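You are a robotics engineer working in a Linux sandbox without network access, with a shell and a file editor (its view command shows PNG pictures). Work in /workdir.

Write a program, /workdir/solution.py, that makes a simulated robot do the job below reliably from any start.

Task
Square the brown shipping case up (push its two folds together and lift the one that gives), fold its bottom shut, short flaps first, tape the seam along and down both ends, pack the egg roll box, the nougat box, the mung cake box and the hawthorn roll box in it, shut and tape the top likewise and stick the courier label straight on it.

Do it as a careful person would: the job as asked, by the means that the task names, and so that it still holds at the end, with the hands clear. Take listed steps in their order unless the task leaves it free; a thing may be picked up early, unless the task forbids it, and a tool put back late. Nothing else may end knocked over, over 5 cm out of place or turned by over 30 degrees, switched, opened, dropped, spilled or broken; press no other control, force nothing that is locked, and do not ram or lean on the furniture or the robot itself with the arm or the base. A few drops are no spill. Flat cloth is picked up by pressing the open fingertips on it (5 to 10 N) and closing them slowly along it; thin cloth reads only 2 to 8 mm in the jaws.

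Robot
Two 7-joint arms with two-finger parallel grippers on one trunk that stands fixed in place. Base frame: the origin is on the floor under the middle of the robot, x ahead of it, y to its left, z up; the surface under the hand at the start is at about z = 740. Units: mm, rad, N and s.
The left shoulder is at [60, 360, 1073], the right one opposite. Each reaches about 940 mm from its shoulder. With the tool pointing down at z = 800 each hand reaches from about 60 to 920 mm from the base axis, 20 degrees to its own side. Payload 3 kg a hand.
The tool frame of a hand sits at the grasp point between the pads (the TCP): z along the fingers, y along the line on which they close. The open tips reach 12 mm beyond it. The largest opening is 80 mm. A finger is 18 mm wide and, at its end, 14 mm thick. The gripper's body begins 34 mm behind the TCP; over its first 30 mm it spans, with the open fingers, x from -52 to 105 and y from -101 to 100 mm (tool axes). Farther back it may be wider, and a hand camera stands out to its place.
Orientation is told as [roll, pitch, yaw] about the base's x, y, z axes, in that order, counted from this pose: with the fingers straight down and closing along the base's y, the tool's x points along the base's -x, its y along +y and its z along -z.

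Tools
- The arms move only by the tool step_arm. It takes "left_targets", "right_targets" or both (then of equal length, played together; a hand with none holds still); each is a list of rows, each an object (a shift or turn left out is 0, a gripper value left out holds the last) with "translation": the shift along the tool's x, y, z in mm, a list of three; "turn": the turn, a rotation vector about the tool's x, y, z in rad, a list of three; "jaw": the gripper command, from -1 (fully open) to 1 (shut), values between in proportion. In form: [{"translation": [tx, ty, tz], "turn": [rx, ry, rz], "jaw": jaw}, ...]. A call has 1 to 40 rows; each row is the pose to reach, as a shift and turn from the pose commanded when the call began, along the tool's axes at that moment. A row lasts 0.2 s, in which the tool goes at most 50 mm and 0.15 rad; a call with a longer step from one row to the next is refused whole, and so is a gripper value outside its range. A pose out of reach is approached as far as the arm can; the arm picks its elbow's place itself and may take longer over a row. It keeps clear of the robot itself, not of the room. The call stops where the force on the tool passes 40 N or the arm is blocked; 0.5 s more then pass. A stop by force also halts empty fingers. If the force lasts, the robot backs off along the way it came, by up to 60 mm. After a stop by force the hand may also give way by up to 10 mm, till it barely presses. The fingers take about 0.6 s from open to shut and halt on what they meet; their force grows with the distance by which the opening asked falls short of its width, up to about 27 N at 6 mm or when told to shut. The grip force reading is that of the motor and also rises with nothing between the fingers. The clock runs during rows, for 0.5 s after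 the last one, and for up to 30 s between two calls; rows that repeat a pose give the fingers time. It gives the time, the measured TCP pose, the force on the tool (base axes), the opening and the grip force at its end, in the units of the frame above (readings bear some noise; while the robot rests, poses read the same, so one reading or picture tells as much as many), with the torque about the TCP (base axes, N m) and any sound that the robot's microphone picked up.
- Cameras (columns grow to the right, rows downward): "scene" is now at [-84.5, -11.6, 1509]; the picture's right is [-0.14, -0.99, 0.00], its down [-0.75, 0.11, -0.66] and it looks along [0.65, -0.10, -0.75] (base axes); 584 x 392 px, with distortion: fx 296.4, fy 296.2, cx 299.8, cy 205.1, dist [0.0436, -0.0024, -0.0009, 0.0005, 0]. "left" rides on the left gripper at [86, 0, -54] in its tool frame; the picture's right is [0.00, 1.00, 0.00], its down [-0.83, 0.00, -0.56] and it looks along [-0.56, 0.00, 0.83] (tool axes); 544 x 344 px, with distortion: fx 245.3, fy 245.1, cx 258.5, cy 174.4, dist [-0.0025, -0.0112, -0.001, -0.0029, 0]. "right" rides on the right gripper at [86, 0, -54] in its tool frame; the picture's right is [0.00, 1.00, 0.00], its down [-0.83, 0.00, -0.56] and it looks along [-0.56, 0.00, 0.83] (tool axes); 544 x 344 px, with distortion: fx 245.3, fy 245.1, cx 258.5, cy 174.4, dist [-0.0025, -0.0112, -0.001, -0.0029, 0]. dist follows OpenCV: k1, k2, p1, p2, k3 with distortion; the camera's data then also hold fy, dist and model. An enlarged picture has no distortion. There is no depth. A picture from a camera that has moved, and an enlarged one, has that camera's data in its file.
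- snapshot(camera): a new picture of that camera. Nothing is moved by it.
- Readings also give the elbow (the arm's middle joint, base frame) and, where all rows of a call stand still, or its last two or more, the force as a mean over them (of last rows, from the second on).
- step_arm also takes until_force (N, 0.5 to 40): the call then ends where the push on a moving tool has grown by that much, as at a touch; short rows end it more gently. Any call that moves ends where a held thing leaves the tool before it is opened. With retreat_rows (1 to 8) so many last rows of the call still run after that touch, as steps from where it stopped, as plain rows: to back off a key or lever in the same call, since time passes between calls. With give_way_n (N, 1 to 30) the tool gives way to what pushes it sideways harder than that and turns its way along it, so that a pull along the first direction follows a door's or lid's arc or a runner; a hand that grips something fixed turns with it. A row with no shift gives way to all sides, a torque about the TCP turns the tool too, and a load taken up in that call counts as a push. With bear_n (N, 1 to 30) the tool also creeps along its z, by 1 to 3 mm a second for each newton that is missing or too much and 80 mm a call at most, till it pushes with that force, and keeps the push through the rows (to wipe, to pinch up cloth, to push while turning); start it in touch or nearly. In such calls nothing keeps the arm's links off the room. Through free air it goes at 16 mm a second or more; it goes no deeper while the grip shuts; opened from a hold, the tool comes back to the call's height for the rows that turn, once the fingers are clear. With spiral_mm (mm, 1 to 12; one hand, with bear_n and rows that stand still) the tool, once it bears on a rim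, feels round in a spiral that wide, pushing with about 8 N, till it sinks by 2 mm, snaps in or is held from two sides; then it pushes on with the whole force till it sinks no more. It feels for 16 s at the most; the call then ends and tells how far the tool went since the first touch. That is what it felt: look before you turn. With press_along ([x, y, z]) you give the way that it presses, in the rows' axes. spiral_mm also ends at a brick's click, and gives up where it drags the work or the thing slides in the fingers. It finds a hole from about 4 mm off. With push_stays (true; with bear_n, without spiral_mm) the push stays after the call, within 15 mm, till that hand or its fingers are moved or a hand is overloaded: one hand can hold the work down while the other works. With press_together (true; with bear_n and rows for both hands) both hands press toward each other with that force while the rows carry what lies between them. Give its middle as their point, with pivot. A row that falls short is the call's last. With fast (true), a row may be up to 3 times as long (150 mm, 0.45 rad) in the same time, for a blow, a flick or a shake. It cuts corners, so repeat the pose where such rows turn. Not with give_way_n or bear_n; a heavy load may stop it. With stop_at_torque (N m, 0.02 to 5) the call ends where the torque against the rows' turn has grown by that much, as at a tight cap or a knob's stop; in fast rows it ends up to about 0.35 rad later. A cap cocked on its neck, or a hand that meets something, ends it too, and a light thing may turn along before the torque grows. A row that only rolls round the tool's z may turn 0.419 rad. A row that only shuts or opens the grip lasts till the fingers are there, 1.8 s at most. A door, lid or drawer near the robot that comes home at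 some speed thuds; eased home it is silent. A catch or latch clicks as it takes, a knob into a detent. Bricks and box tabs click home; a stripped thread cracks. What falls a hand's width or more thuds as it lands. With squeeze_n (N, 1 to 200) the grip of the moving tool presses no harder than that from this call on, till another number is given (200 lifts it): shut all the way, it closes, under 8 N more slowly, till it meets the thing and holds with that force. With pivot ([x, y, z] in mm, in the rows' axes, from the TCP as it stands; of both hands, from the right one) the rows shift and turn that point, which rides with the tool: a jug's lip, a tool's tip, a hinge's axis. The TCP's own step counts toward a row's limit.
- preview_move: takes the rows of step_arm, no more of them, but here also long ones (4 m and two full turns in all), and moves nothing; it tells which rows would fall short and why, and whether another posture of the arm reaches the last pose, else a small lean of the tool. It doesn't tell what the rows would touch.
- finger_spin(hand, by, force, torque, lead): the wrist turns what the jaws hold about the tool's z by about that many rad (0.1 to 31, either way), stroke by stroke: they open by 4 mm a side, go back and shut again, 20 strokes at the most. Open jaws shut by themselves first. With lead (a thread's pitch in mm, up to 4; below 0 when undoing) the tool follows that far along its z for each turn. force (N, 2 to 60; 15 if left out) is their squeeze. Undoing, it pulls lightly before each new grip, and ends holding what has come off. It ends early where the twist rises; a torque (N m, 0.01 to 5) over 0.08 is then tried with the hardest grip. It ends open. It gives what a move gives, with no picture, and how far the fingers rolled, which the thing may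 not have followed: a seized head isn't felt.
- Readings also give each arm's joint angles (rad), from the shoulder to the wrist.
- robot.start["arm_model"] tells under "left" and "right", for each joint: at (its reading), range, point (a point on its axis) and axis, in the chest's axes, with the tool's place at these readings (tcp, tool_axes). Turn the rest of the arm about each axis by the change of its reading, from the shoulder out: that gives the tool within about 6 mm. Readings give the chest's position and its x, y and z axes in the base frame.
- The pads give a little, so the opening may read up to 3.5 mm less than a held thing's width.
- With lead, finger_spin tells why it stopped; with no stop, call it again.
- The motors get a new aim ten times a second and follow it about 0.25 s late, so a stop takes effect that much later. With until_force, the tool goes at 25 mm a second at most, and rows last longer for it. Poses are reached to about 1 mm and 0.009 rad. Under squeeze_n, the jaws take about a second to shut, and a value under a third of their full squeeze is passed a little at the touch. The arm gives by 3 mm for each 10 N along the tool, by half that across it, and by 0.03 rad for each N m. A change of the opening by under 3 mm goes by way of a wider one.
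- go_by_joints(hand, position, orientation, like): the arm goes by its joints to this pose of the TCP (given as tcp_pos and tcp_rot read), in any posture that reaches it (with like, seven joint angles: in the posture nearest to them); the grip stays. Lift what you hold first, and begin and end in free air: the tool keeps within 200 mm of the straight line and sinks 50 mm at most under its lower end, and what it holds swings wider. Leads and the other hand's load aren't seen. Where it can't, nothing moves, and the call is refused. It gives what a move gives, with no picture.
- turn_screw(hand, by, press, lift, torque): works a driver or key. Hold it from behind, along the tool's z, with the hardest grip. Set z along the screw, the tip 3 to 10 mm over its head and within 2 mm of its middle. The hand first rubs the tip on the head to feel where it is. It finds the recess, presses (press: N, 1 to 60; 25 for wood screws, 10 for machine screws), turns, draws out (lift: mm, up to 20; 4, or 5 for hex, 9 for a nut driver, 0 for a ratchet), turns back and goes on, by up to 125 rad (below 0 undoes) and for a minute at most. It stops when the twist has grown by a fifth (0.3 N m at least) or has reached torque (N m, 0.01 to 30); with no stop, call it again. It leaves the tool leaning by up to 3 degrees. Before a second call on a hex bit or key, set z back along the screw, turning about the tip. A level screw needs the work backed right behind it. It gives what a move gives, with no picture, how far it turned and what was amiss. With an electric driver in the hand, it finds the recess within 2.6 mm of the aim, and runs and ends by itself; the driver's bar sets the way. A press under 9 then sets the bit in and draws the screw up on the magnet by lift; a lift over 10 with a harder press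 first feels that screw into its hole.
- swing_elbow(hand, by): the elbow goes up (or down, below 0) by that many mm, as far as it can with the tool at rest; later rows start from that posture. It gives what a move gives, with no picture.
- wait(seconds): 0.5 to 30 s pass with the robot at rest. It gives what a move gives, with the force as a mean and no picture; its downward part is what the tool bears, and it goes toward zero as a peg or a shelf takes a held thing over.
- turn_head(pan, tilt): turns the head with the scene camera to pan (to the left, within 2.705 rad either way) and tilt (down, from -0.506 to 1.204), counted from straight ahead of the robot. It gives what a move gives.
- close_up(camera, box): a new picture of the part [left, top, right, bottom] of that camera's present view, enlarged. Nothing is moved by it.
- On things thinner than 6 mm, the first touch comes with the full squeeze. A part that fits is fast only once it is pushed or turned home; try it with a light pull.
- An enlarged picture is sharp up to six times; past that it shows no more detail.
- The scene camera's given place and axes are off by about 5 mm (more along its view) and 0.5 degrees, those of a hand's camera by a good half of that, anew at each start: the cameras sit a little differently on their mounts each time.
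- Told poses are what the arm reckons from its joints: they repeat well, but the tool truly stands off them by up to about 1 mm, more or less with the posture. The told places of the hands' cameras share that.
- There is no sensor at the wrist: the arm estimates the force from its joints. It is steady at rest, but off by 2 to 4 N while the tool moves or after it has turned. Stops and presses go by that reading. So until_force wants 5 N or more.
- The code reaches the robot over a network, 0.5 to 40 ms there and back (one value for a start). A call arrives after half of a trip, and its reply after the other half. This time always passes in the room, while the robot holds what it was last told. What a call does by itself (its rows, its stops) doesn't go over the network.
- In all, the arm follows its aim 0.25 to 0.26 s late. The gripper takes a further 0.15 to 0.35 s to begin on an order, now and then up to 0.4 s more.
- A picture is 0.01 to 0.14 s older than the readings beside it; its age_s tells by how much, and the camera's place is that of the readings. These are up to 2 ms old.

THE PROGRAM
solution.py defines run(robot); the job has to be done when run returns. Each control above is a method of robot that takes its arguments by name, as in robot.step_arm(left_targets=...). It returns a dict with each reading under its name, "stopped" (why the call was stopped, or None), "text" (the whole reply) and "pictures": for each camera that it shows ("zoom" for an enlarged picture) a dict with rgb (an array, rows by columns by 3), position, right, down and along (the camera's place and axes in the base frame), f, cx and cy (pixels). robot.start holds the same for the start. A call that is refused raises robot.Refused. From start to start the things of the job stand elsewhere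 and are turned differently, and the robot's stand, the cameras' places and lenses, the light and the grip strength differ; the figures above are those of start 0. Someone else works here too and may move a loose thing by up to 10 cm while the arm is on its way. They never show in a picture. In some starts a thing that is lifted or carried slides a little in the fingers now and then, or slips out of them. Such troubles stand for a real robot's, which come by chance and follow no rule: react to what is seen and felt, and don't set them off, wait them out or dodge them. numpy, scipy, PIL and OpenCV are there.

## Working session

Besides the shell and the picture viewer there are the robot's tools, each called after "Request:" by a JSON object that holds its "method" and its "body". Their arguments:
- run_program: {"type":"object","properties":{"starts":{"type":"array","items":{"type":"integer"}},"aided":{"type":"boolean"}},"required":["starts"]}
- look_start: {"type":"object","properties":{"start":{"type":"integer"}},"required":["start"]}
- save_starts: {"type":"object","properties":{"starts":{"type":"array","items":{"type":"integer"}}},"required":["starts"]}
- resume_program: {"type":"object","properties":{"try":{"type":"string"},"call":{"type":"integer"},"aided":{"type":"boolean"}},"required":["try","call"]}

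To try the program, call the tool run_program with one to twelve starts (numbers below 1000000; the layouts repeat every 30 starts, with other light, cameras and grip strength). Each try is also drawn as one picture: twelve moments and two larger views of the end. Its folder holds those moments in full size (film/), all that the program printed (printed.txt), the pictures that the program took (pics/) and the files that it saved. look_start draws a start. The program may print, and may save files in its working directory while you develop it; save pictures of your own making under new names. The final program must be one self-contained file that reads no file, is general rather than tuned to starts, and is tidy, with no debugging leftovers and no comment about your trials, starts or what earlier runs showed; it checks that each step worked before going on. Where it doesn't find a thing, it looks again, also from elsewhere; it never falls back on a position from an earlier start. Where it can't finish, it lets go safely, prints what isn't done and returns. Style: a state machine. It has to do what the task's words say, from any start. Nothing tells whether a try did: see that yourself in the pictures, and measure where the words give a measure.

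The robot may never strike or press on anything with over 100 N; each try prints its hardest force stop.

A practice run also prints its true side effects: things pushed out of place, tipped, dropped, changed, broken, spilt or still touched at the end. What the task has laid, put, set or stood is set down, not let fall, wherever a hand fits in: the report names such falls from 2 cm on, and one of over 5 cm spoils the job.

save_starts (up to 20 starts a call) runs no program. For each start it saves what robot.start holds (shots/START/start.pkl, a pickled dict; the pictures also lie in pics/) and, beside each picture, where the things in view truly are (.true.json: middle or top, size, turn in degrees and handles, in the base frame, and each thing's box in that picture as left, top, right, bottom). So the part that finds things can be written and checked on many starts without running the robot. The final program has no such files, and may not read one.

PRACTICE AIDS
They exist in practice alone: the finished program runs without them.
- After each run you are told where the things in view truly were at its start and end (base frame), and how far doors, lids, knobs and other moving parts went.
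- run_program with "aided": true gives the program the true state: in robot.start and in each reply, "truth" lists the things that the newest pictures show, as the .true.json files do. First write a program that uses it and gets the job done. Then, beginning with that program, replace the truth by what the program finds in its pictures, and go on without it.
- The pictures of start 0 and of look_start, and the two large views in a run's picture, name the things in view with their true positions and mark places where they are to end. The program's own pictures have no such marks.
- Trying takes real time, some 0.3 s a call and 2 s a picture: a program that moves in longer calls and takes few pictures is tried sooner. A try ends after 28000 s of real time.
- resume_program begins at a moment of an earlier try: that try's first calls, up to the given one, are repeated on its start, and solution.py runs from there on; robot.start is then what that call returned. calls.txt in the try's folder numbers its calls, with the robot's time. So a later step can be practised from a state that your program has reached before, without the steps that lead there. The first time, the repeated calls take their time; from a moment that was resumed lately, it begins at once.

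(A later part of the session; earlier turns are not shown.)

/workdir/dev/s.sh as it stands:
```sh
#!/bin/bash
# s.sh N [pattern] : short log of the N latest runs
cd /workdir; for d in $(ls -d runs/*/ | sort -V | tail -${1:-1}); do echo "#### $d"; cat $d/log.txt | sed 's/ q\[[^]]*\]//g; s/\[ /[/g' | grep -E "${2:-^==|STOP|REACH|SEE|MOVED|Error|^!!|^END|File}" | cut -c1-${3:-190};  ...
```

Request:
{"method": "run_program", "body": {"starts": [1,2,3,5,6,10,11,12], "aided": true}}

```text
start 1: the program ran to its end; ended at 1022 s after 467 calls; force stops 0; side effects: none; picture: runs/071_start1/film.png
truly, at the start (base frame, mm): brown shipping case middle [487.0, -141.0, 742.0], turned -67.0 degrees; egg roll box middle [569.0, 226.0, 767.0], turned -87.0 degrees; brown shipping case inside top [446.0, -159.0, 818.0], turned -67.0 degrees; nougat box middle [485.0, 226.0, 763.0], turned -92.0 degrees; mung cake box middle [569.0, 108.0, 765.0], turned -93.0 degrees; hawthorn roll box middle [485.0, 108.0, 766.0], turned -88.0 degrees; courier label middle [725.0, -110.0, 815.0], turned -82.0 degrees; green order tray middle [527.0, 167.0, 746.0], turned -180.0 degrees; brown shipping case back bottom flap middle [465.0, -314.0, 751.0], turned to 0.0 degrees (shut 90.0, open 0.0); brown shipping case back wall middle [546.0, -279.0, 751.0], turned to 178.0 degrees (shut 90.0, open 0.0); brown shipping case front bottom flap middle [405.0, -177.0, 742.0], turned to 0.0 degrees (shut 90.0, open 0.0); brown shipping case left bottom flap middle [395.0, -143.0, 748.0], turned to 0.0 degrees (shut 90.0, open 0.0); brown shipping case back top flap middle [628.0, -244.0, 751.0], turned to 0.0 degrees (shut 90.0, open 0.0); brown shipping case left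 wall middle [473.0, -109.0, 748.0], turned to 2.0 degrees (shut 90.0, open 0.0); red tape gun middle [534.0, -469.0, 769.0], turned -11.0 degrees; brown shipping case front top flap middle [568.0, -106.0, 742.0], turned to 0.0 degrees (shut 90.0, open 0.0)
truly, at the end (base frame, mm): brown shipping case middle [454.0, -149.0, 792.0], turned -91.0 degrees; courier label middle [416.0, -148.0, 845.0], turned 0.0 degrees; red tape gun middle [530.0, -466.0, 769.0], turned -10.0 degrees; brown shipping case right top flap middle [375.0, -225.0, 839.0], turned to 89.8 degrees (shut 90.0, open 0.0); brown shipping case right wall middle [376.0, -263.0, 792.0], turned to 87.5 degrees (shut 90.0, open 0.0); green order tray middle [527.0, 167.0, 746.0], turned -180.0 degrees; brown shipping case front top flap middle [416.0, -149.0, 843.0], turned to 90.1 degrees (shut 90.0, open 0.0); brown shipping case back top flap middle [338.0, -154.0, 843.0], turned to 90.0 degrees (shut 90.0, open 0.0); brown shipping case back wall middle [300.0, -154.0, 792.0], turned to 92.5 degrees (shut 90.0, open 0.0)
truly, parts that move: brown shipping case back bottom flap turns from 90 (shut) to 0 (open) degrees: 0 at the start, -63.3 to 90.4 on the way, 90 at the end; brown shipping case back wall turns from 90 (shut) to 0 (open) degrees: 178 at the start, 45.4 to 178 on the way, 92.5 at the end; brown shipping case front bottom flap turns from 90 (shut) to 0 (open) degrees: 0 at the start, -62.7 to 90.3 on the way, 90 at the end; brown shipping case left bottom flap turns from 90 (shut) to 0 (open) degrees: 0 at the start, 0 to 116.2 on the way, 89.7 at the end; brown shipping case back top flap turns from 90 (shut) to 0 (open) degrees: 0 at the start, -87.5 to 90.3 on the way, 90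 at the end; brown shipping case left wall turns from 90 (shut) to 0 (open) degrees: 2 at the start, 2 to 134.6 on the way, 87.5 at the end; brown shipping case front top flap turns from 90 (shut) to 0 (open) degrees: 0 at the start, -86.7 to 90.4 on the way, 90.1 at the end; brown shipping case right bottom flap turns from 90 (shut) to 0 (open) degrees: -0 at the start, -0 to 118.4 on the way, 89.7 at the end
Setback while taping the top: the robot refused a move (it found no way there; nothing moved).

start 2: the program ran to its end; ended at 560 s after 272 calls; force stops 0; side effects: none; picture: runs/071_start2/film.png
truly, at the start (base frame, mm): egg roll box middle [758.0, 6.0, 767.0], turned 149.0 degrees; brown shipping case inside top [436.0, -193.0, 818.0], turned -105.0 degrees; nougat box middle [805.0, 75.0, 763.0], turned 144.0 degrees; mung cake box middle [660.0, 72.0, 765.0], turned 143.0 degrees; hawthorn roll box middle [708.0, 141.0, 766.0], turned 148.0 degrees; courier label middle [756.0, -147.0, 815.0], turned -98.0 degrees; brown shipping case front top flap middle [565.0, -228.0, 742.0], turned to 0.0 degrees (shut 90.0, open 0.0); brown shipping case left top flap middle [570.0, -193.0, 748.0], turned to 0.0 degrees (shut 90.0, open 0.0); brown shipping case left wall middle [488.0, -171.0, 748.0], turned to 2.0 degrees (shut 90.0, open 0.0); brown shipping case back top flap middle [525.0, -373.0, 751.0], turned to 0.0 degrees (shut 90.0, open 0.0); brown shipping case back wall middle [439.0, -349.0, 751.0], turned to 178.0 degrees (shut 90.0, open 0.0); brown shipping case left bottom flap middle [406.0, -148.0, 748.0], turned to 0.0 degrees (shut 90.0, open 0.0); brown shipping case front bottom flap middle [393.0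, -181.0, 742.0], turned to 0.0 degrees (shut 90.0, open 0.0); brown shipping case back bottom flap middle [353.0, -325.0, 751.0], turned to 0.0 degrees (shut 90.0, open 0.0); red tape gun middle [550.0, -521.0, 769.0], turned 6.0 degrees; label feeder middle [794.0, -152.0, 777.0], turned -98.0 degrees
truly, at the end (base frame, mm): brown shipping case middle [531.0, -209.0, 792.0], turned -123.0 degrees; egg roll box middle [758.0, 6.0, 767.0], turned 149.0 degrees; brown shipping case inside top [467.0, -167.0, 748.0], turned -123.0 degrees; nougat box middle [805.0, 75.0, 763.0], turned 144.0 degrees; mung cake box middle [660.0, 72.0, 765.0], turned 143.0 degrees; hawthorn roll box middle [708.0, 141.0, 766.0], turned 148.0 degrees; courier label middle [756.0, -147.0, 815.0], turned -98.0 degrees; brown shipping case right top flap middle [395.0, -278.0, 873.0], turned to -27.2 degrees (shut 90.0, open 0.0); red tape gun middle [545.0, -517.0, 769.0], turned 6.0 degrees; brown shipping case right wall middle [404.0, -263.0, 792.0], turned to 87.5 degrees (shut 90.0, open 0.0); brown shipping case front top flap middle [553.0, -223.0, 871.0], turned to -43.5 degrees (shut 90.0, open 0.0); brown shipping case right bottom flap middle [423.0, -230.0, 746.0], turned to 89.8 degrees (shut 90.0, open 0.0); brown shipping case back top flap middle [377.0, -116.0, 871.0], turned to -43.5 degrees (shut 90.0, open 0.0); brown shipping case front bottom flap middle [499.0, -188.0, 742.0], turned to 90.1 degrees (shut 90.0, open 0.0); brown shipping case back wall middle [399.0, -130.0, 792.0], turned to 92.5 degrees (shut 90.0, open 0.0); brown shipping case back bottom flap middle [431.0, -151.0, 742.0], turned to 90.0 degrees (shut 90.0, open 0.0)
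truly, parts that move: brown shipping case front top flap turns from 90 (shut) to 0 (open) degrees: 0 at the start, -87.7 to 1 on the way, -43.5 at the end; brown shipping case left top flap turns from 90 (shut) to 0 (open) degrees: 0 at the start, -65.4 to 0 on the way, -31.5 at the end; brown shipping case left wall turns from 90 (shut) to 0 (open) degrees: 2 at the start, 2 to 134.4 on the way, 87.5 at the end; brown shipping case back top flap turns from 90 (shut) to 0 (open) degrees: 0 at the start, -87.1 to 3.8 on the way, -43.5 at the end; brown shipping case back wall turns from 90 (shut) to 0 (open) degrees: 178 at the start, 45.6 to 178 on the way, 92.5 at the end; brown shipping case left bottom flap turns from 90 (shut) to 0 (open) degrees: 0 at the start, 0 to 116.1 on the way, 89.8 at the end; brown shipping case front bottom flap turns from 90 (shut) to 0 (open) degrees: 0 at the start, -63.5 to 90.3 on the way, 90.1 at the end; brown shipping case back bottom flap turns from 90 (shut) to 0 (open) degrees: 0 at the start, -64.4 to 90.4 on the way, 90 at the end
Setback while packing the boxes: a move was cut short (out of reach).
Setback while packing the boxes: a move was cut short (out of reach).
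Setback while packing the boxes: a move was cut short (out of reach).
Setback while packing the boxes: a move was cut short (out of reach).
Setback while packing the boxes: a move was cut short (out of reach).
Setback while packing the boxes: a move was cut short (out of reach).
Not done: packing the boxes, folding the top shut, taping the top, sticking the label on.

start 3: the program ran to its end; ended at 921 s after 425 calls; force stops 0; side effects: none; picture: runs/071_start3/film.png
truly, at the start (base frame, mm): brown shipping case middle [496.0, -64.0, 742.0], turned -123.0 degrees; egg roll box middle [496.0, 334.0, 767.0], turned -109.0 degrees; brown shipping case inside top [459.0, -40.0, 818.0], turned -123.0 degrees; nougat box middle [418.0, 365.0, 763.0], turned -114.0 degrees; mung cake box middle [452.0, 224.0, 765.0], turned -115.0 degrees; hawthorn roll box middle [374.0, 256.0, 766.0], turned -110.0 degrees; courier label middle [698.0, -9.0, 815.0], turned -80.0 degrees; green order tray middle [435.0, 295.0, 746.0], turned 158.0 degrees; brown shipping case left top flap middle [586.0, -82.0, 748.0], turned to 0.0 degrees (shut 90.0, open 0.0); brown shipping case left wall middle [515.0, -35.0, 748.0], turned to 2.0 degrees (shut 90.0, open 0.0); brown shipping case front top flap middle [570.0, -113.0, 742.0], turned to 0.0 degrees (shut 90.0, open 0.0); brown shipping case left bottom flap middle [444.0, 12.0, 748.0], turned to 0.0 degrees (shut 90.0, open 0.0); brown shipping case back top flap middle [488.0, -238.0, 751.0], turned to 0.0 degrees (shut 90.0, open 0.0); brown shipping case back wall middle [414.0, -190.0, 751.0], turned to 178.0 degrees (shut 90.0, open 0.0); brown shipping case front bottom flap middle [422.0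, -16.0, 742.0], turned to 0.0 degrees (shut 90.0, open 0.0); brown shipping case back bottom flap middle [340.0, -141.0, 751.0], turned to 0.0 degrees (shut 90.0, open 0.0)
truly, at the end (base frame, mm): brown shipping case middle [454.0, -148.0, 792.0], turned -90.0 degrees; courier label middle [415.0, -149.0, 845.0], turned -1.0 degrees; red tape gun middle [461.0, -417.0, 769.0], turned -11.0 degrees; green order tray middle [435.0, 295.0, 746.0], turned 158.0 degrees; brown shipping case right top flap middle [375.0, -224.0, 839.0], turned to 89.8 degrees (shut 90.0, open 0.0); brown shipping case right wall middle [376.0, -262.0, 792.0], turned to 87.5 degrees (shut 90.0, open 0.0); brown shipping case front top flap middle [416.0, -147.0, 843.0], turned to 90.1 degrees (shut 90.0, open 0.0); brown shipping case back top flap middle [339.0, -153.0, 843.0], turned to 90.0 degrees (shut 90.0, open 0.0); shipping case leaflet middle [789.0, -375.0, 873.0], turned -99.0 degrees; brown shipping case back wall middle [301.0, -153.0, 792.0], turned to 92.5 degrees (shut 90.0, open 0.0); brown shipping case front bottom flap middle [416.0, -147.0, 742.0], turned to 90.0 degrees (shut 90.0, open 0.0)
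truly, parts that move: brown shipping case left top flap turns from 90 (shut) to 0 (open) degrees: 0 at the start, -56.4 to 105 on the way, 89.8 at the end; brown shipping case left wall turns from 90 (shut) to 0 (open) degrees: 2 at the start, 2 to 134.5 on the way, 87.5 at the end; brown shipping case front top flap turns from 90 (shut) to 0 (open) degrees: 0 at the start, -87.7 to 90.4 on the way, 90.1 at the end; brown shipping case left bottom flap turns from 90 (shut) to 0 (open) degrees: 0 at the start, 0 to 117.3 on the way, 89.7 at the end; brown shipping case back top flap turns from 90 (shut) to 0 (open) degrees: 0 at the start, -88 to 90.3 on the way, 90 at the end; brown shipping case back wall turns from 90 (shut) to 0 (open) degrees: 178 at the start, 45.5 to 178 on the way, 92.5 at the end; brown shipping case front bottom flap turns from 90 (shut) to 0 (open) degrees: 0 at the start, -63.8 to 90.3 on the way, 90 at the end; brown shipping case back bottom flap turns from 90 (shut) to 0 (open) degrees: 0 at the start, -63.5 to 90.4 on the way, 90 at the end

start 5: the program ran to its end; ended at 987 s after 456 calls; force stops 0; side effects: none; picture: runs/071_start5/film.png
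truly, at the start (base frame, mm): brown shipping case middle [491.0, -197.0, 742.0], turned -79.0 degrees; egg roll box middle [652.0, 170.0, 767.0], turned -129.0 degrees; brown shipping case inside top [447.0, -206.0, 818.0], turned -79.0 degrees; nougat box middle [590.0, 226.0, 763.0], turned -134.0 degrees; mung cake box middle [574.0, 82.0, 765.0], turned -135.0 degrees; hawthorn roll box middle [511.0, 138.0, 766.0], turned -130.0 degrees; courier label middle [691.0, -154.0, 815.0], turned -82.0 degrees; brown shipping case back wall middle [520.0, -344.0, 751.0], turned to 178.0 degrees (shut 90.0, open 0.0); brown shipping case back top flap middle [607.0, -326.0, 751.0], turned to 0.0 degrees (shut 90.0, open 0.0); brown shipping case back bottom flap middle [433.0, -361.0, 751.0], turned to 0.0 degrees (shut 90.0, open 0.0); brown shipping case left wall middle [484.0, -162.0, 748.0], turned to 2.0 degrees (shut 90.0, open 0.0); brown shipping case front top flap middle [578.0, -179.0, 742.0], turned to 0.0 degrees (shut 90.0, open 0.0); brown shipping case front bottom flap middle [404.0, -214.0, 742.0], turned to 0.0 degrees (shut 90.0, open 0.0); brown shipping case left top flap middle [567.0, -146.0, 748.0], turned to 0.0 degrees (shut 90.0, open 0.0); brown shipping case left bottom flap middle [401.0, -179.0, 748.0], turned to 0.0 degrees (shut 90.0, open 0.0); green order tray middle [582.0, 154.0, 746.0], turned 138.0 degrees
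truly, at the end (base frame, mm): brown shipping case middle [454.0, -147.0, 792.0], turned -90.0 degrees; courier label middle [418.0, -146.0, 845.0], turned 0.0 degrees; red tape gun middle [554.0, -590.0, 769.0], turned 25.0 degrees; brown shipping case right top flap middle [376.0, -224.0, 839.0], turned to 89.8 degrees (shut 90.0, open 0.0); brown shipping case right wall middle [377.0, -262.0, 792.0], turned to 87.4 degrees (shut 90.0, open 0.0); green order tray middle [582.0, 154.0, 746.0], turned 138.0 degrees; brown shipping case front top flap middle [416.0, -147.0, 843.0], turned to 90.1 degrees (shut 90.0, open 0.0); brown shipping case back top flap middle [338.0, -154.0, 843.0], turned to 90.0 degrees (shut 90.0, open 0.0); brown shipping case back wall middle [300.0, -154.0, 792.0], turned to 92.6 degrees (shut 90.0, open 0.0)
truly, parts that move: brown shipping case back wall turns from 90 (shut) to 0 (open) degrees: 178 at the start, 45.7 to 178 on the way, 92.6 at the end; brown shipping case back top flap turns from 90 (shut) to 0 (open) degrees: 0 at the start, -87.4 to 90.3 on the way, 90 at the end; brown shipping case back bottom flap turns from 90 (shut) to 0 (open) degrees: 0 at the start, -63.6 to 90.4 on the way, 90 at the end; brown shipping case left wall turns from 90 (shut) to 0 (open) degrees: 2 at the start, 2 to 134.3 on the way, 87.4 at the end; brown shipping case front top flap turns from 90 (shut) to 0 (open) degrees: 0 at the start, -86.7 to 90.4 on the way, 90.1 at the end; brown shipping case front bottom flap turns from 90 (shut) to 0 (open) degrees: 0 at the start, -63.3 to 90.3 on the way, 90 at the end; brown shipping case left top flap turns from 90 (shut) to 0 (open) degrees: 0 at the start, -57.8 to 105.5 on the way,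 89.8 at the end; brown shipping case left bottom flap turns from 90 (shut) to 0 (open) degrees: 0 at the start, 0 to 118.1 on the way, 89.7 at the end
Setback while taping the top: the robot refused a move (it found no way there; nothing moved).

start 6: the program ran to its end; ended at 867 s after 429 calls; force stops 0; side effects: none; picture: runs/071_start6/film.png
truly, at the start (base frame, mm): egg roll box middle [805.0, 77.0, 767.0], turned -168.0 degrees; brown shipping case inside top [458.0, -171.0, 818.0], turned -71.0 degrees; nougat box middle [792.0, 160.0, 763.0], turned -173.0 degrees; mung cake box middle [688.0, 59.0, 765.0], turned -174.0 degrees; hawthorn roll box middle [676.0, 142.0, 766.0], turned -169.0 degrees; courier label middle [686.0, -171.0, 815.0], turned -77.0 degrees; green order tray middle [740.0, 109.0, 746.0], turned 99.0 degrees; brown shipping case back wall middle [549.0, -298.0, 751.0], turned to 178.0 degrees (shut 90.0, open 0.0); brown shipping case left wall middle [488.0, -123.0, 748.0], turned to 2.0 degrees (shut 90.0, open 0.0); brown shipping case back bottom flap middle [465.0, -327.0, 751.0], turned to 0.0 degrees (shut 90.0, open 0.0); brown shipping case front bottom flap middle [416.0, -185.0, 742.0], turned to 0.0 degrees (shut 90.0, open 0.0); brown shipping case left bottom flap middle [408.0, -151.0, 748.0], turned to 0.0 degrees (shut 90.0, open 0.0); brown shipping case back top flap middle [633.0, -269.0, 751.0], turned to 0.0 degrees (shut 90.0, open 0.0); brown shipping case front top flap middle [584.0, -127.0, 742.0], turned to 0.0 degrees (shut 90.0, open 0.0); brown shipping case left top flap middle [569.0, -95.0, 748.0], turned to 0.0 degrees (shut 90.0, open 0.0); label feeder middle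 [723.0, -163.0, 777.0], turned -77.0 degrees
truly, at the end (base frame, mm): brown shipping case middle [541.0, -189.0, 792.0], turned -122.0 degrees; egg roll box middle [498.0, -105.0, 766.0], turned -33.0 degrees; brown shipping case inside top [476.0, -149.0, 748.0], turned -122.0 degrees; nougat box middle [792.0, 160.0, 763.0], turned -173.0 degrees; mung cake box middle [688.0, 59.0, 765.0], turned -174.0 degrees; hawthorn roll box middle [458.0, -187.0, 765.0], turned 149.0 degrees; courier label middle [686.0, -171.0, 815.0], turned -77.0 degrees; brown shipping case right top flap middle [405.0, -264.0, 872.0], turned to -32.2 degrees (shut 90.0, open 0.0); red tape gun middle [554.0, -517.0, 769.0], turned -17.0 degrees; brown shipping case right wall middle [415.0, -246.0, 792.0], turned to 87.7 degrees (shut 90.0, open 0.0); brown shipping case front top flap middle [564.0, -203.0, 871.0], turned to -43.6 degrees (shut 90.0, open 0.0); brown shipping case right bottom flap middle [434.0, -213.0, 745.0], turned to 89.7 degrees (shut 90.0, open 0.0); brown shipping case back top flap middle [386.0, -99.0, 871.0], turned to -43.6 degrees (shut 90.0, open 0.0); brown shipping case left top flap middle [542.0, -41.0, 873.0], turned to -26.8 degrees (shut 90.0, open 0.0); brown shipping case front bottom flap middle [509.0, -169.0, 742.0], turned to 90.0 degrees (shut 90.0, open 0.0); brown shipping case back wall middle [408.0, -113.0, 792.0], turned to 92.3 degrees (shut 90.0, open 0.0)
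truly, parts that move: brown shipping case back wall turns from 90 (shut) to 0 (open) degrees: 178 at the start, 45.6 to 178 on the way, 92.3 at the end; brown shipping case left wall turns from 90 (shut) to 0 (open) degrees: 2 at the start, 2 to 134.4 on the way, 87.7 at the end; brown shipping case back bottom flap turns from 90 (shut) to 0 (open) degrees: 0 at the start, -63.2 to 90.4 on the way, 90 at the end; brown shipping case front bottom flap turns from 90 (shut) to 0 (open) degrees: 0 at the start, -63.9 to 90.3 on the way, 90 at the end; brown shipping case left bottom flap turns from 90 (shut) to 0 (open) degrees: 0 at the start, 0 to 116.5 on the way, 89.7 at the end; brown shipping case back top flap turns from 90 (shut) to 0 (open) degrees: 0 at the start, -87.3 to 3.2 on the way, -43.6 at the end; brown shipping case front top flap turns from 90 (shut) to 0 (open) degrees: 0 at the start, -87.5 to 0.6 on the way, -43.6 at the end; brown shipping case left top flap turns from 90 (shut) to 0 (open) degrees: 0 at the start, -57.2 to 0 on the way, -26.8 at the end
Setback while taping the bottom: the tape was not cut.
Setback while packing the boxes: a move was cut short (out of reach).
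Setback while packing the boxes: a move was cut short (out of reach).
Setback while packing the boxes: a move was cut short (out of reach).
Setback while packing the boxes: a move was cut short (out of reach).
Setback while packing the boxes: a move was cut short (out of reach).
Setback while packing the boxes: a move was cut short (out of reach).
Not done: packing the boxes, folding the top shut, taping the top, sticking the label on.

start 10: the program ran to its end; ended at 1181 s after 540 calls; force stops 0; side effects: none; picture: runs/071_start10/film.png
truly, at the start (base frame, mm): egg roll box middle [633.0, 158.0, 767.0], turned -145.0 degrees; brown shipping case inside top [443.0, -161.0, 818.0], turned -80.0 degrees; nougat box middle [589.0, 229.0, 763.0], turned -150.0 degrees; mung cake box middle [533.0, 95.0, 765.0], turned -151.0 degrees; hawthorn roll box middle [489.0, 166.0, 766.0], turned -146.0 degrees; courier label middle [678.0, -115.0, 815.0], turned -95.0 degrees; brown shipping case back top flap middle [599.0, -287.0, 751.0], turned to 0.0 degrees (shut 90.0, open 0.0); brown shipping case back wall middle [512.0, -302.0, 751.0], turned to 178.0 degrees (shut 90.0, open 0.0); green order tray middle [561.0, 162.0, 746.0], turned 122.0 degrees; brown shipping case front top flap middle [574.0, -139.0, 742.0], turned to 0.0 degrees (shut 90.0, open 0.0); brown shipping case left top flap middle [564.0, -105.0, 748.0], turned to 0.0 degrees (shut 90.0, open 0.0); label feeder middle [716.0, -118.0, 777.0], turned -95.0 degrees; brown shipping case left wall middle [481.0, -119.0, 748.0], turned to 2.0 degrees (shut 90.0, open 0.0); brown shipping case back bottom flap middle [424.0, -317.0, 751.0], turned to 0.0 degrees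 (shut 90.0, open 0.0); brown shipping case front bottom flap middle [399.0, -169.0, 742.0], turned to 0.0 degrees (shut 90.0, open 0.0); brown shipping case left bottom flap middle [397.0, -134.0, 748.0], turned to 0.0 degrees (shut 90.0, open 0.0)
truly, at the end (base frame, mm): brown shipping case middle [453.0, -151.0, 792.0], turned -90.0 degrees; courier label middle [415.0, -148.0, 845.0], turned 0.0 degrees; red tape gun middle [428.0, -519.0, 769.0], turned 6.0 degrees; brown shipping case right top flap middle [376.0, -225.0, 839.0], turned to 89.8 degrees (shut 90.0, open 0.0); brown shipping case right wall middle [376.0, -264.0, 792.0], turned to 89.6 degrees (shut 90.0, open 0.0); green order tray middle [561.0, 162.0, 746.0], turned 122.0 degrees; brown shipping case front top flap middle [415.0, -151.0, 843.0], turned to 90.1 degrees (shut 90.0, open 0.0); brown shipping case back top flap middle [338.0, -152.0, 843.0], turned to 90.0 degrees (shut 90.0, open 0.0); shipping case leaflet middle [804.0, -434.0, 873.0], turned -86.0 degrees; brown shipping case back wall middle [299.0, -152.0, 792.0], turned to 90.4 degrees (shut 90.0, open 0.0)
truly, parts that move: brown shipping case back top flap turns from 90 (shut) to 0 (open) degrees: 0 at the start, -87.1 to 90.3 on the way, 90 at the end; brown shipping case back wall turns from 90 (shut) to 0 (open) degrees: 178 at the start, 45.4 to 178 on the way, 90.4 at the end; brown shipping case front top flap turns from 90 (shut) to 0 (open) degrees: 0 at the start, -87.6 to 90.5 on the way, 90.1 at the end; brown shipping case left top flap turns from 90 (shut) to 0 (open) degrees: 0 at the start, -59.7 to 106.1 on the way, 89.8 at the end; brown shipping case left wall turns from 90 (shut) to 0 (open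) degrees: 2 at the start, 2 to 134.6 on the way, 89.6 at the end; brown shipping case back bottom flap turns from 90 (shut) to 0 (open) degrees: 0 at the start, -62.9 to 90.4 on the way, 90 at the end; brown shipping case front bottom flap turns from 90 (shut) to 0 (open) degrees: 0 at the start, -63 to 90.3 on the way, 90 at the end; brown shipping case left bottom flap turns from 90 (shut) to 0 (open) degrees: 0 at the start, 0 to 116.8 on the way, 89.7 at the end
Setback while taping the bottom: the tape did not take.
Setback while taping the top: the robot refused a move (it found no way there; nothing moved).

start 11: the program ran to its end; ended at 916 s after 430 calls; force stops 0; side effects: none; picture: runs/071_start11/film.png
truly, at the start (base frame, mm): egg roll box middle [665.0, 208.0, 767.0], turned -137.0 degrees; brown shipping case inside top [391.0, -176.0, 818.0], turned -77.0 degrees; nougat box middle [612.0, 273.0, 763.0], turned -142.0 degrees; mung cake box middle [575.0, 133.0, 765.0], turned -143.0 degrees; hawthorn roll box middle [521.0, 197.0, 766.0], turned -138.0 degrees; courier label middle [719.0, -103.0, 815.0], turned -95.0 degrees; brown shipping case back top flap middle [554.0, -293.0, 751.0], turned to 0.0 degrees (shut 90.0, open 0.0); brown shipping case back wall middle [467.0, -312.0, 751.0], turned to 178.0 degrees (shut 90.0, open 0.0); green order tray middle [593.0, 203.0, 746.0], turned 130.0 degrees; brown shipping case back bottom flap middle [380.0, -332.0, 751.0], turned to 0.0 degrees (shut 90.0, open 0.0); brown shipping case front top flap middle [521.0, -147.0, 742.0], turned to 0.0 degrees (shut 90.0, open 0.0); brown shipping case left top flap middle [510.0, -113.0, 748.0], turned to 0.0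 degrees (shut 90.0, open 0.0); brown shipping case left wall middle [427.0, -132.0, 748.0], turned to 2.0 degrees (shut 90.0, open 0.0); brown shipping case front bottom flap middle [348.0, -185.0, 742.0], turned to 0.0 degrees (shut 90.0, open 0.0); brown shipping case left bottom flap middle [344.0, -150.0, 748.0], turned to 0.0 degrees (shut 90.0, open 0.0); red tape gun middle [503.0, -557.0, 769.0], turned -13.0 degrees
truly, at the end (base frame, mm): brown shipping case middle [455.0, -148.0, 792.0], turned -91.0 degrees; courier label middle [415.0, -147.0, 845.0], turned 0.0 degrees; red tape gun middle [500.0, -559.0, 769.0], turned -13.0 degrees; brown shipping case right top flap middle [376.0, -224.0, 839.0], turned to 89.7 degrees (shut 90.0, open 0.0); brown shipping case right wall middle [377.0, -262.0, 792.0], turned to 87.5 degrees (shut 90.0, open 0.0); green order tray middle [593.0, 203.0, 746.0], turned 130.0 degrees; brown shipping case front top flap middle [416.0, -148.0, 843.0], turned to 89.9 degrees (shut 90.0, open 0.0); brown shipping case back top flap middle [339.0, -153.0, 843.0], turned to 89.8 degrees (shut 90.0, open 0.0); brown shipping case back wall middle [301.0, -153.0, 792.0], turned to 92.5 degrees (shut 90.0, open 0.0); shipping case leaflet middle [820.0, -426.0, 873.0], turned -100.0 degrees
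truly, parts that move: brown shipping case back top flap turns from 90 (shut) to 0 (open) degrees: 0 at the start, -86.6 to 90.3 on the way, 89.8 at the end; brown shipping case back wall turns from 90 (shut) to 0 (open) degrees: 178 at the start, 45.5 to 178 on the way, 92.5 at the end; brown shipping case back bottom flap turns from 90 (shut) to 0 (open) degrees: 0 at the start, -63.5 to 90.4 on the way, 90 at the end; brown shipping case front top flap turns from 90 (shut) to 0 (open) degrees: 0 at the start, -87.5 to 90.4 on the way, 89.9 at the end; brown shipping case left top flap turns from 90 (shut) to 0 (open) degrees: 0 at the start, -63.6 to 105.6 on the way, 89.7 at the end; brown shipping case left wall turns from 90 (shut) to 0 (open) degrees: 2 at the start, 2 to 134.5 on the way, 87.5 at the end; brown shipping case front bottom flap turns from 90 (shut) to 0 (open) degrees: 0 at the start, -63.4 to 90.3 on the way, 90 at the end; brown shipping case left bottom flap turns from 90 (shut) to 0 (open) degrees: 0 at the start, 0 to 118.4 on the way, 89.7 at the end

start 12: the program ran to its end; ended at 586 s after 317 calls; force stops 0; side effects: none; picture: runs/071_start12/film.png
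truly, at the start (base frame, mm): brown shipping case middle [502.0, -144.0, 742.0], turned -92.0 degrees; egg roll box middle [466.0, 271.0, 767.0], turned -29.0 degrees; brown shipping case inside top [457.0, -143.0, 818.0], turned -92.0 degrees; nougat box middle [421.0, 200.0, 763.0], turned -34.0 degrees; mung cake box middle [566.0, 209.0, 765.0], turned -35.0 degrees; hawthorn roll box middle [522.0, 138.0, 766.0], turned -30.0 degrees; courier label middle [763.0, -51.0, 815.0], turned -93.0 degrees; brown shipping case back top flap middle [587.0, -296.0, 751.0], turned to 0.0 degrees (shut 90.0, open 0.0); green order tray middle [494.0, 205.0, 746.0], turned -122.0 degrees; brown shipping case front top flap middle [591.0, -146.0, 742.0], turned to 0.0 degrees (shut 90.0, open 0.0); brown shipping case left top flap middle [588.0, -111.0, 748.0], turned to 0.0 degrees (shut 90.0, open 0.0); brown shipping case back wall middle [498.0, -294.0, 751.0], turned to 178.0 degrees (shut 90.0, open 0.0); brown shipping case left wall middle [503.0, -109.0, 748.0], turned to 2.0 degrees (shut 90.0, open 0.0); shipping case leaflet middle [867.0, -355.0, 873.0], turned -95.0 degrees; brown shipping case back bottom flap middle [409.0, -291.0, 751.0], turned to 0.0 degrees (shut 90.0, open 0.0); label feeder middle [801.0, -53.0, 777.0], turned -93.0 degrees
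truly, at the end (base frame, mm): brown shipping case middle [392.0, -116.0, 866.0], turned -127.0 degrees; egg roll box middle [466.0, 271.0, 767.0], turned -29.0 degrees; brown shipping case inside top [453.0, -162.0, 911.0], turned -127.0 degrees; nougat box middle [421.0, 200.0, 763.0], turned -34.0 degrees; mung cake box middle [566.0, 209.0, 765.0], turned -35.0 degrees; hawthorn roll box middle [522.0, 138.0, 766.0], turned -30.0 degrees; courier label middle [763.0, -51.0, 815.0], turned -93.0 degrees; red tape gun middle [502.0, -460.0, 767.0], turned 73.0 degrees; brown shipping case right bottom flap middle [409.0, -221.0, 915.0], turned to 87.2 degrees (shut 90.0, open 0.0); brown shipping case right wall middle [386.0, -251.0, 866.0], turned to 89.8 degrees (shut 90.0, open 0.0); brown shipping case back bottom flap middle [490.0, -190.0, 940.0], turned to 52.3 degrees (shut 90.0, open 0.0); brown shipping case back wall middle [515.0, -209.0, 866.0], turned to 90.2 degrees (shut 90.0, open 0.0); green order tray middle [494.0, 205.0, 746.0], turned -122.0 degrees; brown shipping case right top flap middle [386.0, -251.0, 782.0], turned to -0.0 degrees (shut 90.0, open 0.0); brown shipping case front bottom flap middle [416.0, -134.0, 940.0], turned to 52.3 degrees (shut 90.0, open 0.0); brown shipping case back top flap middle [514.0, -209.0, 778.0], turned to 0.2 degrees (shut 90.0, open 0.0)
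truly, parts that move: brown shipping case back top flap turns from 90 (shut) to 0 (open) degrees: 0 at the start, 0 to 2.7 on the way, 0.2 at the end; brown shipping case front top flap turns from 90 (shut) to 0 (open) degrees: 0 at the start, -0.1 to 2 on the way, 1.4 at the end; brown shipping case left top flap turns from 90 (shut) to 0 (open) degrees: 0 at the start, 0 to 0 on the way, 0 at the end; brown shipping case back wall turns from 90 (shut) to 0 (open) degrees: 178 at the start, 45.7 to 178 on the way, 90.2 at the end; brown shipping case left wall turns from 90 (shut) to 0 (open) degrees: 2 at the start, 2 to 134.3 on the way, 89.8 at the end; brown shipping case back bottom flap turns from 90 (shut) to 0 (open) degrees: 0 at the start, -63.4 to 90.4 on the way, 52.3 at the end; brown shipping case right bottom flap turns from 90 (shut) to 0 (open) degrees: -0 at the start, -0 to 117.5 on the way, 87.2 at the end; brown shipping case front bottom flap turns from 90 (shut) to 0 (open) degrees: 0 at the start, -63.7 to 90.3 on the way, 52.3 at the end
Setback while taping the bottom: a move was cut short (stopped in row 9 (right hand): the held thing left the tool; the commanded pose is now the measured one).
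Setback while taping the bottom: the gun is not to be seen.
Setback while taping the bottom: the gun is not to be seen.
Setback while taping the bottom: the gun is not to be seen.
Not done: taping the bottom, turning the case upright, opening the top, packing the boxes, folding the top shut, taping the top, sticking the label on.
Setback while putting the tape gun back: the gun is not to be seen.
Setback while putting the tape gun back: the gun is not to be seen.
Setback while putting the tape gun back: the gun is not to be seen.
Setback while putting the tape gun back: the gun is not to be seen.
Not done: putting the tape gun back.
```

```bash
cd /workdir; dev/s.sh 8 '^!!|STOP|REACH|MOVED (red|[enmh]|cour|gre|label|ship)|Error' 200 | grep -v "MOVED [enmh].* 7[0-9][0-9].0\] .*tilt" | awk '!s[substr($0,5)]++' | head -90
```

```text
#### runs/071_start1/
23 MOVED red tape gun [534.0, -469.0, 769.0] -11.0 -> [501.0, -626.0, 769.0] -12.0 tilt 0
26 slide R[525.9 -208.9 764.8] F[-0. -0. -0.] g79.8  STOP stopped in row 10 (right hand): the force on the tool changed by as much as was asked; the commanded pose now lies on the row's li
49 slide R[450.6 -281.8 765. ] F[-0. -2. 1.] g79.8  STOP stopped in row 9 (right hand): the force on the tool changed by as much as was asked; the commanded pose now lies on the row's lin
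!! Setback while taping the top: the robot refused a move (it found no way there; nothing moved).
407 MOVED nougat box [496.0, -121.0, 800.0] -32.0 -> [376.0, -96.0, 800.0] 0.0 tilt 0
407 MOVED mung cake box [440.0, -194.0, 800.0] -32.0 -> [367.0, -187.0, 800.0] 0.0 tilt 0
420 MOVED courier label [725.0, -110.0, 815.0] -82.0 -> [717.0, -111.0, 941.0] -81.0 tilt 64
429 MOVED courier label [717.0, -111.0, 941.0] -81.0 -> [416.0, -148.0, 845.0] 0.0 tilt 0
457 MOVED red tape gun [497.0, -626.0, 769.0] -12.0 -> [530.0, -466.0, 769.0] -10.0 tilt 0
#### runs/071_start2/
23 MOVED red tape gun [550.0, -521.0, 769.0] 6.0 -> [503.0, -627.0, 769.0] -12.0 tilt 0
26 slide R[462.6 -283.4 765.2] F[1. -0. 0.] g79.9  STOP stopped in row 9 (right hand): the force on the tool changed by as much as was asked; the commanded pose now lies on the row's lin
159 MOVED red tape gun [503.0, -627.0, 769.0] -12.0 -> [499.0, -626.0, 769.0] -12.0 tilt 0
188 pick_box L[729.7 42.3 1001.8] F[4. -0. 0.] g62.2  REACH left hand out of reach, approached as far as the arm can: row 11 (row 11: the arm is stretched; short by 12.0 mm and 0.017 rad)
!! Setback while packing the boxes: a move was cut short (out of reach).
191 let_go L[729.6 42.3 1004.3] F[1. 1. 0.] g62.2  REACH left hand out of reach, approached as far as the arm can: row 1 (row 1: the arm is stretched; short by 11.0 mm and 0.0 rad)
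200 pick_box L[729.4 41.7 1001.9] F[-1. 0. -1.] g62.2  REACH left hand out of reach, approached as far as the arm can: row 11 (row 11: the arm is stretched; short by 12.0 mm and 0.017 rad)
203 let_go L[729.5 42. 1005.5] F[2. 1. 2.] g62.2  REACH left hand out of reach, approached as far as the arm can: row 1 (row 1: the arm is stretched; short by 10.0 mm and 0.0 rad)
212 pick_box L[729.6 42.4 1002. ] F[-0. -0. 1.] g62.2  REACH left hand out of reach, approached as far as the arm can: row 11 (row 11: the arm is stretched; short by 12.0 mm and 0.017 rad)
215 let_go L[729. 42.6 1007.7] F[3. -0. 2.] g62.2  REACH left hand out of reach, approached as far as the arm can: row 1 (row 1: the arm is stretched; short by 7.0 mm and 0.0 rad)
224 pick_box L[729.7 41.8 1001.6] F[2. 1. 2.] g62.2  REACH left hand out of reach, approached as far as the arm can: row 11 (row 11: the arm is stretched; short by 12.0 mm and 0.017 rad)
227 let_go L[728.8 42.1 1004.7] F[1. -0. 1.] g62.2  REACH left hand out of reach, approached as far as the arm can: row 1 (row 1: the arm is stretched; short by 10.0 mm and 0.0 rad)
236 pick_box L[729.5 41.9 1002. ] F[0. -0. 2.] g62.2  REACH left hand out of reach, approached as far as the arm can: row 11 (row 11: the arm is stretched; short by 12.0 mm and 0.017 rad)
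239 let_go L[728.3 42.5 1004. ] F[2. 0. 1.] g62.2  REACH left hand out of reach, approached as far as the arm can: row 1 (row 1: the arm is stretched; short by 11.0 mm and 0.0 rad)
248 pick_box L[729.8 42.4 1001.9] F[2. 2. 0.] g62.2  REACH left hand out of reach, approached as far as the arm can: row 11 (row 11: the arm is stretched; short by 11.0 mm and 0.017 rad)
251 let_go L[729. 42.1 1005.5] F[1. -1. -2.] g62.2  REACH left hand out of reach, approached as far as the arm can: row 1 (row 1: the arm is stretched; short by 10.0 mm and 0.0 rad)
!! Not done: packing the boxes, folding the top shut, taping the top, sticking the label on.
271 MOVED red tape gun [499.0, -626.0, 769.0] -12.0 -> [545.0, -517.0, 769.0] 6.0 tilt 0
#### runs/071_start3/
23 MOVED red tape gun [465.0, -416.0, 769.0] -12.0 -> [501.0, -626.0, 769.0] -12.0 tilt 0
26 slide R[452.8 -121.4 765. ] F[-0. -1. 0.] g80.0  STOP stopped in row 9 (right hand): the force on the tool changed by as much as was asked; the commanded pose now lies on the row's lin
50 slide R[454.6 -285.3 764.9] F[0. -1. 0.] g80.0  STOP stopped in row 9 (right hand): the force on the tool changed by as much as was asked; the commanded pose now lies on the row's lin
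366 MOVED nougat box [499.0, -109.0, 800.0] -32.0 -> [376.0, -100.0, 800.0] 0.0 tilt 0
366 MOVED mung cake box [454.0, -185.0, 800.0] -31.0 -> [376.0, -189.0, 800.0] 0.0 tilt 0
379 MOVED courier label [698.0, -9.0, 815.0] -80.0 -> [689.0, -11.0, 941.0] -80.0 tilt 63
388 MOVED courier label [689.0, -11.0, 941.0] -80.0 -> [415.0, -149.0, 845.0] -1.0 tilt 0
416 MOVED red tape gun [497.0, -625.0, 769.0] -12.0 -> [461.0, -417.0, 769.0] -11.0 tilt 0
#### runs/071_start5/
23 MOVED red tape gun [555.0, -585.0, 769.0] 25.0 -> [501.0, -627.0, 769.0] -12.0 tilt 0
26 slide R[516.8 -266.6 764.6] F[-1. 2. 1.] g79.8  STOP stopped in row 10 (right hand): the force on the tool changed by as much as was asked; the commanded pose now lies on the row's li
313 MOVED mung cake box [447.0, -180.0, 800.0] -30.0 -> [441.0, -179.0, 800.0] -32.0 tilt 0
396 MOVED nougat box [495.0, -106.0, 800.0] -33.0 -> [369.0, -97.0, 800.0] 1.0 tilt 0
396 MOVED mung cake box [442.0, -180.0, 800.0] -32.0 -> [365.0, -187.0, 800.0] 1.0 tilt 0
409 MOVED courier label [691.0, -154.0, 815.0] -82.0 -> [683.0, -156.0, 941.0] -81.0 tilt 64
418 MOVED courier label [683.0, -156.0, 941.0] -81.0 -> [418.0, -146.0, 845.0] 0.0 tilt 0
446 MOVED red tape gun [497.0, -626.0, 769.0] -12.0 -> [554.0, -590.0, 769.0] 25.0 tilt 0
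#### runs/071_start6/
23 MOVED red tape gun [553.0, -518.0, 769.0] -17.0 -> [495.0, -625.0, 769.0] -12.0 tilt 0
26 slide R[519. -220.4 765.2] F[3. -2. 1.] g80.1  STOP stopped in row 10 (right hand): the force on the tool changed by as much as was asked; the commanded pose now lies on the row's li
49 slide R[461.4 -291.4 764.7] F[2. -0. 1.] g80.1  STOP stopped in row 10 (right hand): the force on the tool changed by as much as was asked; the commanded pose now lies on the row's li
!! Setback while taping the bottom: the tape was not cut.
191 MOVED red tape gun [495.0, -625.0, 769.0] -12.0 -> [501.0, -626.0, 769.0] -12.0 tilt 0
345 pick_box L[778.4 171.3 994. ] F[-1. -2. 2.] g61.9  REACH left hand out of reach, approached as far as the arm can: row 11 (row 11: the arm is stretched; short by 22.0 mm and 0.017 rad)
348 let_go L[778. 171.5 999.7] F[-0. -3. 1.] g61.9  REACH left hand out of reach, approached as far as the arm can: row 1 (row 1: the arm is stretched; short by 7.0 mm and 0.0 rad)
357 pick_box L[778.9 170.8 993.4] F[-0. -2. 3.] g61.9  REACH left hand out of reach, approached as far as the arm can: row 11 (row 11: the arm is stretched; short by 21.0 mm and 0.017 rad)
360 let_go L[778.6 172.1 999.3] F[-1. -1. 3.] g61.9  REACH left hand out of reach, approached as far as the arm can: row 1 (row 1: the arm is stretched; short by 8.0 mm and 0.0 rad)
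369 pick_box L[778.3 171. 993.3] F[-0. -0. 2.] g61.9  REACH left hand out of reach, approached as far as the arm can: row 11 (row 11: the arm is stretched; short by 21.0 mm and 0.017 rad)
372 let_go L[778.2 171.8 996.9] F[-1. -0. 2.] g61.9  REACH left hand out of reach, approached as far as the arm can: row 1 (row 1: the arm is stretched; short by 9.0 mm and 0.0 rad)
381 pick_box L[778.9 171.5 994.2] F[-1. -2. 2.] g61.9  REACH left hand out of reach, approached as far as the arm can: row 11 (row 11: the arm is stretched; short by 22.0 mm and 0.017 rad)
384 let_go L[778.2 171.4 996.6] F[0. -2. 0.] g61.9  REACH left hand out of reach, approached as far as the arm can: row 1 (row 1: the arm is stretched; short by 10.0 mm and 0.0 rad)
393 pick_box L[779.2 171.3 994.1] F[-1. -2. 3.] g61.9  REACH left hand out of reach, approached as far as the arm can: row 11 (row 11: the arm is stretched; short by 22.0 mm and 0.017 rad)
396 let_go L[777.7 171.5 996.9] F[-2. -1. 2.] g61.9  REACH left hand out of reach, approached as far as the arm can: row 1 (row 1: the arm is stretched; short by 10.0 mm and 0.0 rad)
405 pick_box L[778.7 170.9 993.9] F[-1. -2. 2.] g61.9  REACH left hand out of reach, approached as far as the arm can: row 11 (row 11: the arm is stretched; short by 21.0 mm and 0.017 rad)
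408 let_go L[778.8 171. 996.9] F[-1. -2. 3.] g61.9  REACH left hand out of reach, approached as far as the arm can: row 1 (row 1: the arm is stretched; short by 10.0 mm and 0.0 rad)
428 MOVED red tape gun [500.0, -626.0, 769.0] -12.0 -> [554.0, -517.0, 769.0] -17.0 tilt 0
#### runs/071_start10/
23 MOVED red tape gun [428.0, -522.0, 769.0] 6.0 -> [496.0, -625.0, 769.0] -12.0 tilt 0
26 slide R[511.6 -224.8 764.9] F[-1. -0. 1.] g79.8  STOP stopped in row 11 (right hand): the force on the tool changed by as much as was asked; the commanded pose now lies on the row's li
!! Setback while taping the bottom: the tape did not take.
145 put_gun R[456.2 -634.3 790.5] F[0. -1. -4.] g21.9  STOP stopped in row 3 (right hand): the force on the tool changed by as much as was asked; the commanded pose now lies on the row's lin
154 MOVED red tape gun [496.0, -625.0, 769.0] -12.0 -> [501.0, -626.0, 769.0] -12.0 tilt 0
238 MOVED red tape gun [501.0, -626.0, 769.0] -12.0 -> [497.0, -625.0, 769.0] -12.0 tilt 0
394 MOVED mung cake box [454.0, -193.0, 800.0] -30.0 -> [450.0, -192.0, 800.0] -31.0 tilt 0
480 MOVED nougat box [497.0, -111.0, 800.0] -31.0 -> [372.0, -97.0, 800.0] 0.0 tilt 0
480 MOVED mung cake box [451.0, -193.0, 800.0] -31.0 -> [376.0, -190.0, 800.0] 0.0 tilt 0
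493 MOVED courier label [678.0, -115.0, 815.0] -95.0 -> [670.0, -115.0, 941.0] -95.0 tilt 64
502 MOVED courier label [670.0, -115.0, 941.0] -95.0 -> [415.0, -148.0, 845.0] 0.0 tilt 0
530 MOVED red tape gun [497.0, -625.0, 769.0] -12.0 -> [428.0, -519.0, 769.0] 6.0 tilt 0
#### runs/071_start11/
23 MOVED red tape gun [503.0, -557.0, 769.0] -13.0 -> [501.0, -626.0, 769.0] -12.0 tilt 0
26 slide R[450.8 -229.7 765.2] F[0. -0. 2.] g79.9  STOP stopped in row 10 (right hand): the force on the tool changed by as much as was asked; the commanded pose now lies on the row's li
49 slide R[450.3 -292. 765. ] F[-1. 1. 1.] g79.9  STOP stopped in row 10 (right hand): the force on the tool changed by as much as was asked; the commanded pose now lies on the row's li
371 MOVED nougat box [498.0, -115.0, 800.0] -31.0 -> [373.0, -95.0, 800.0] 1.0 tilt 0
384 MOVED courier label [719.0, -103.0, 815.0] -95.0 -> [711.0, -102.0, 941.0] -95.0 tilt 64
393 MOVED courier label [711.0, -102.0, 941.0] -95.0 -> [415.0, -147.0, 845.0] 0.0 tilt 0
421 MOVED red tape gun [497.0, -626.0, 769.0] -12.0 -> [500.0, -559.0, 769.0] -13.0 tilt 0
#### runs/071_start12/
23 MOVED red tape gun [509.0, -470.0, 769.0] -4.0 -> [494.0, -625.0, 769.0] -12.0 tilt 0
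26 slide R[503. -218.5 765.1] F[1. 1. -0.] g79.9  STOP stopped in row 10 (right hand): the force on the tool changed by as much as was asked; the commanded pose now lies on the row's li
```

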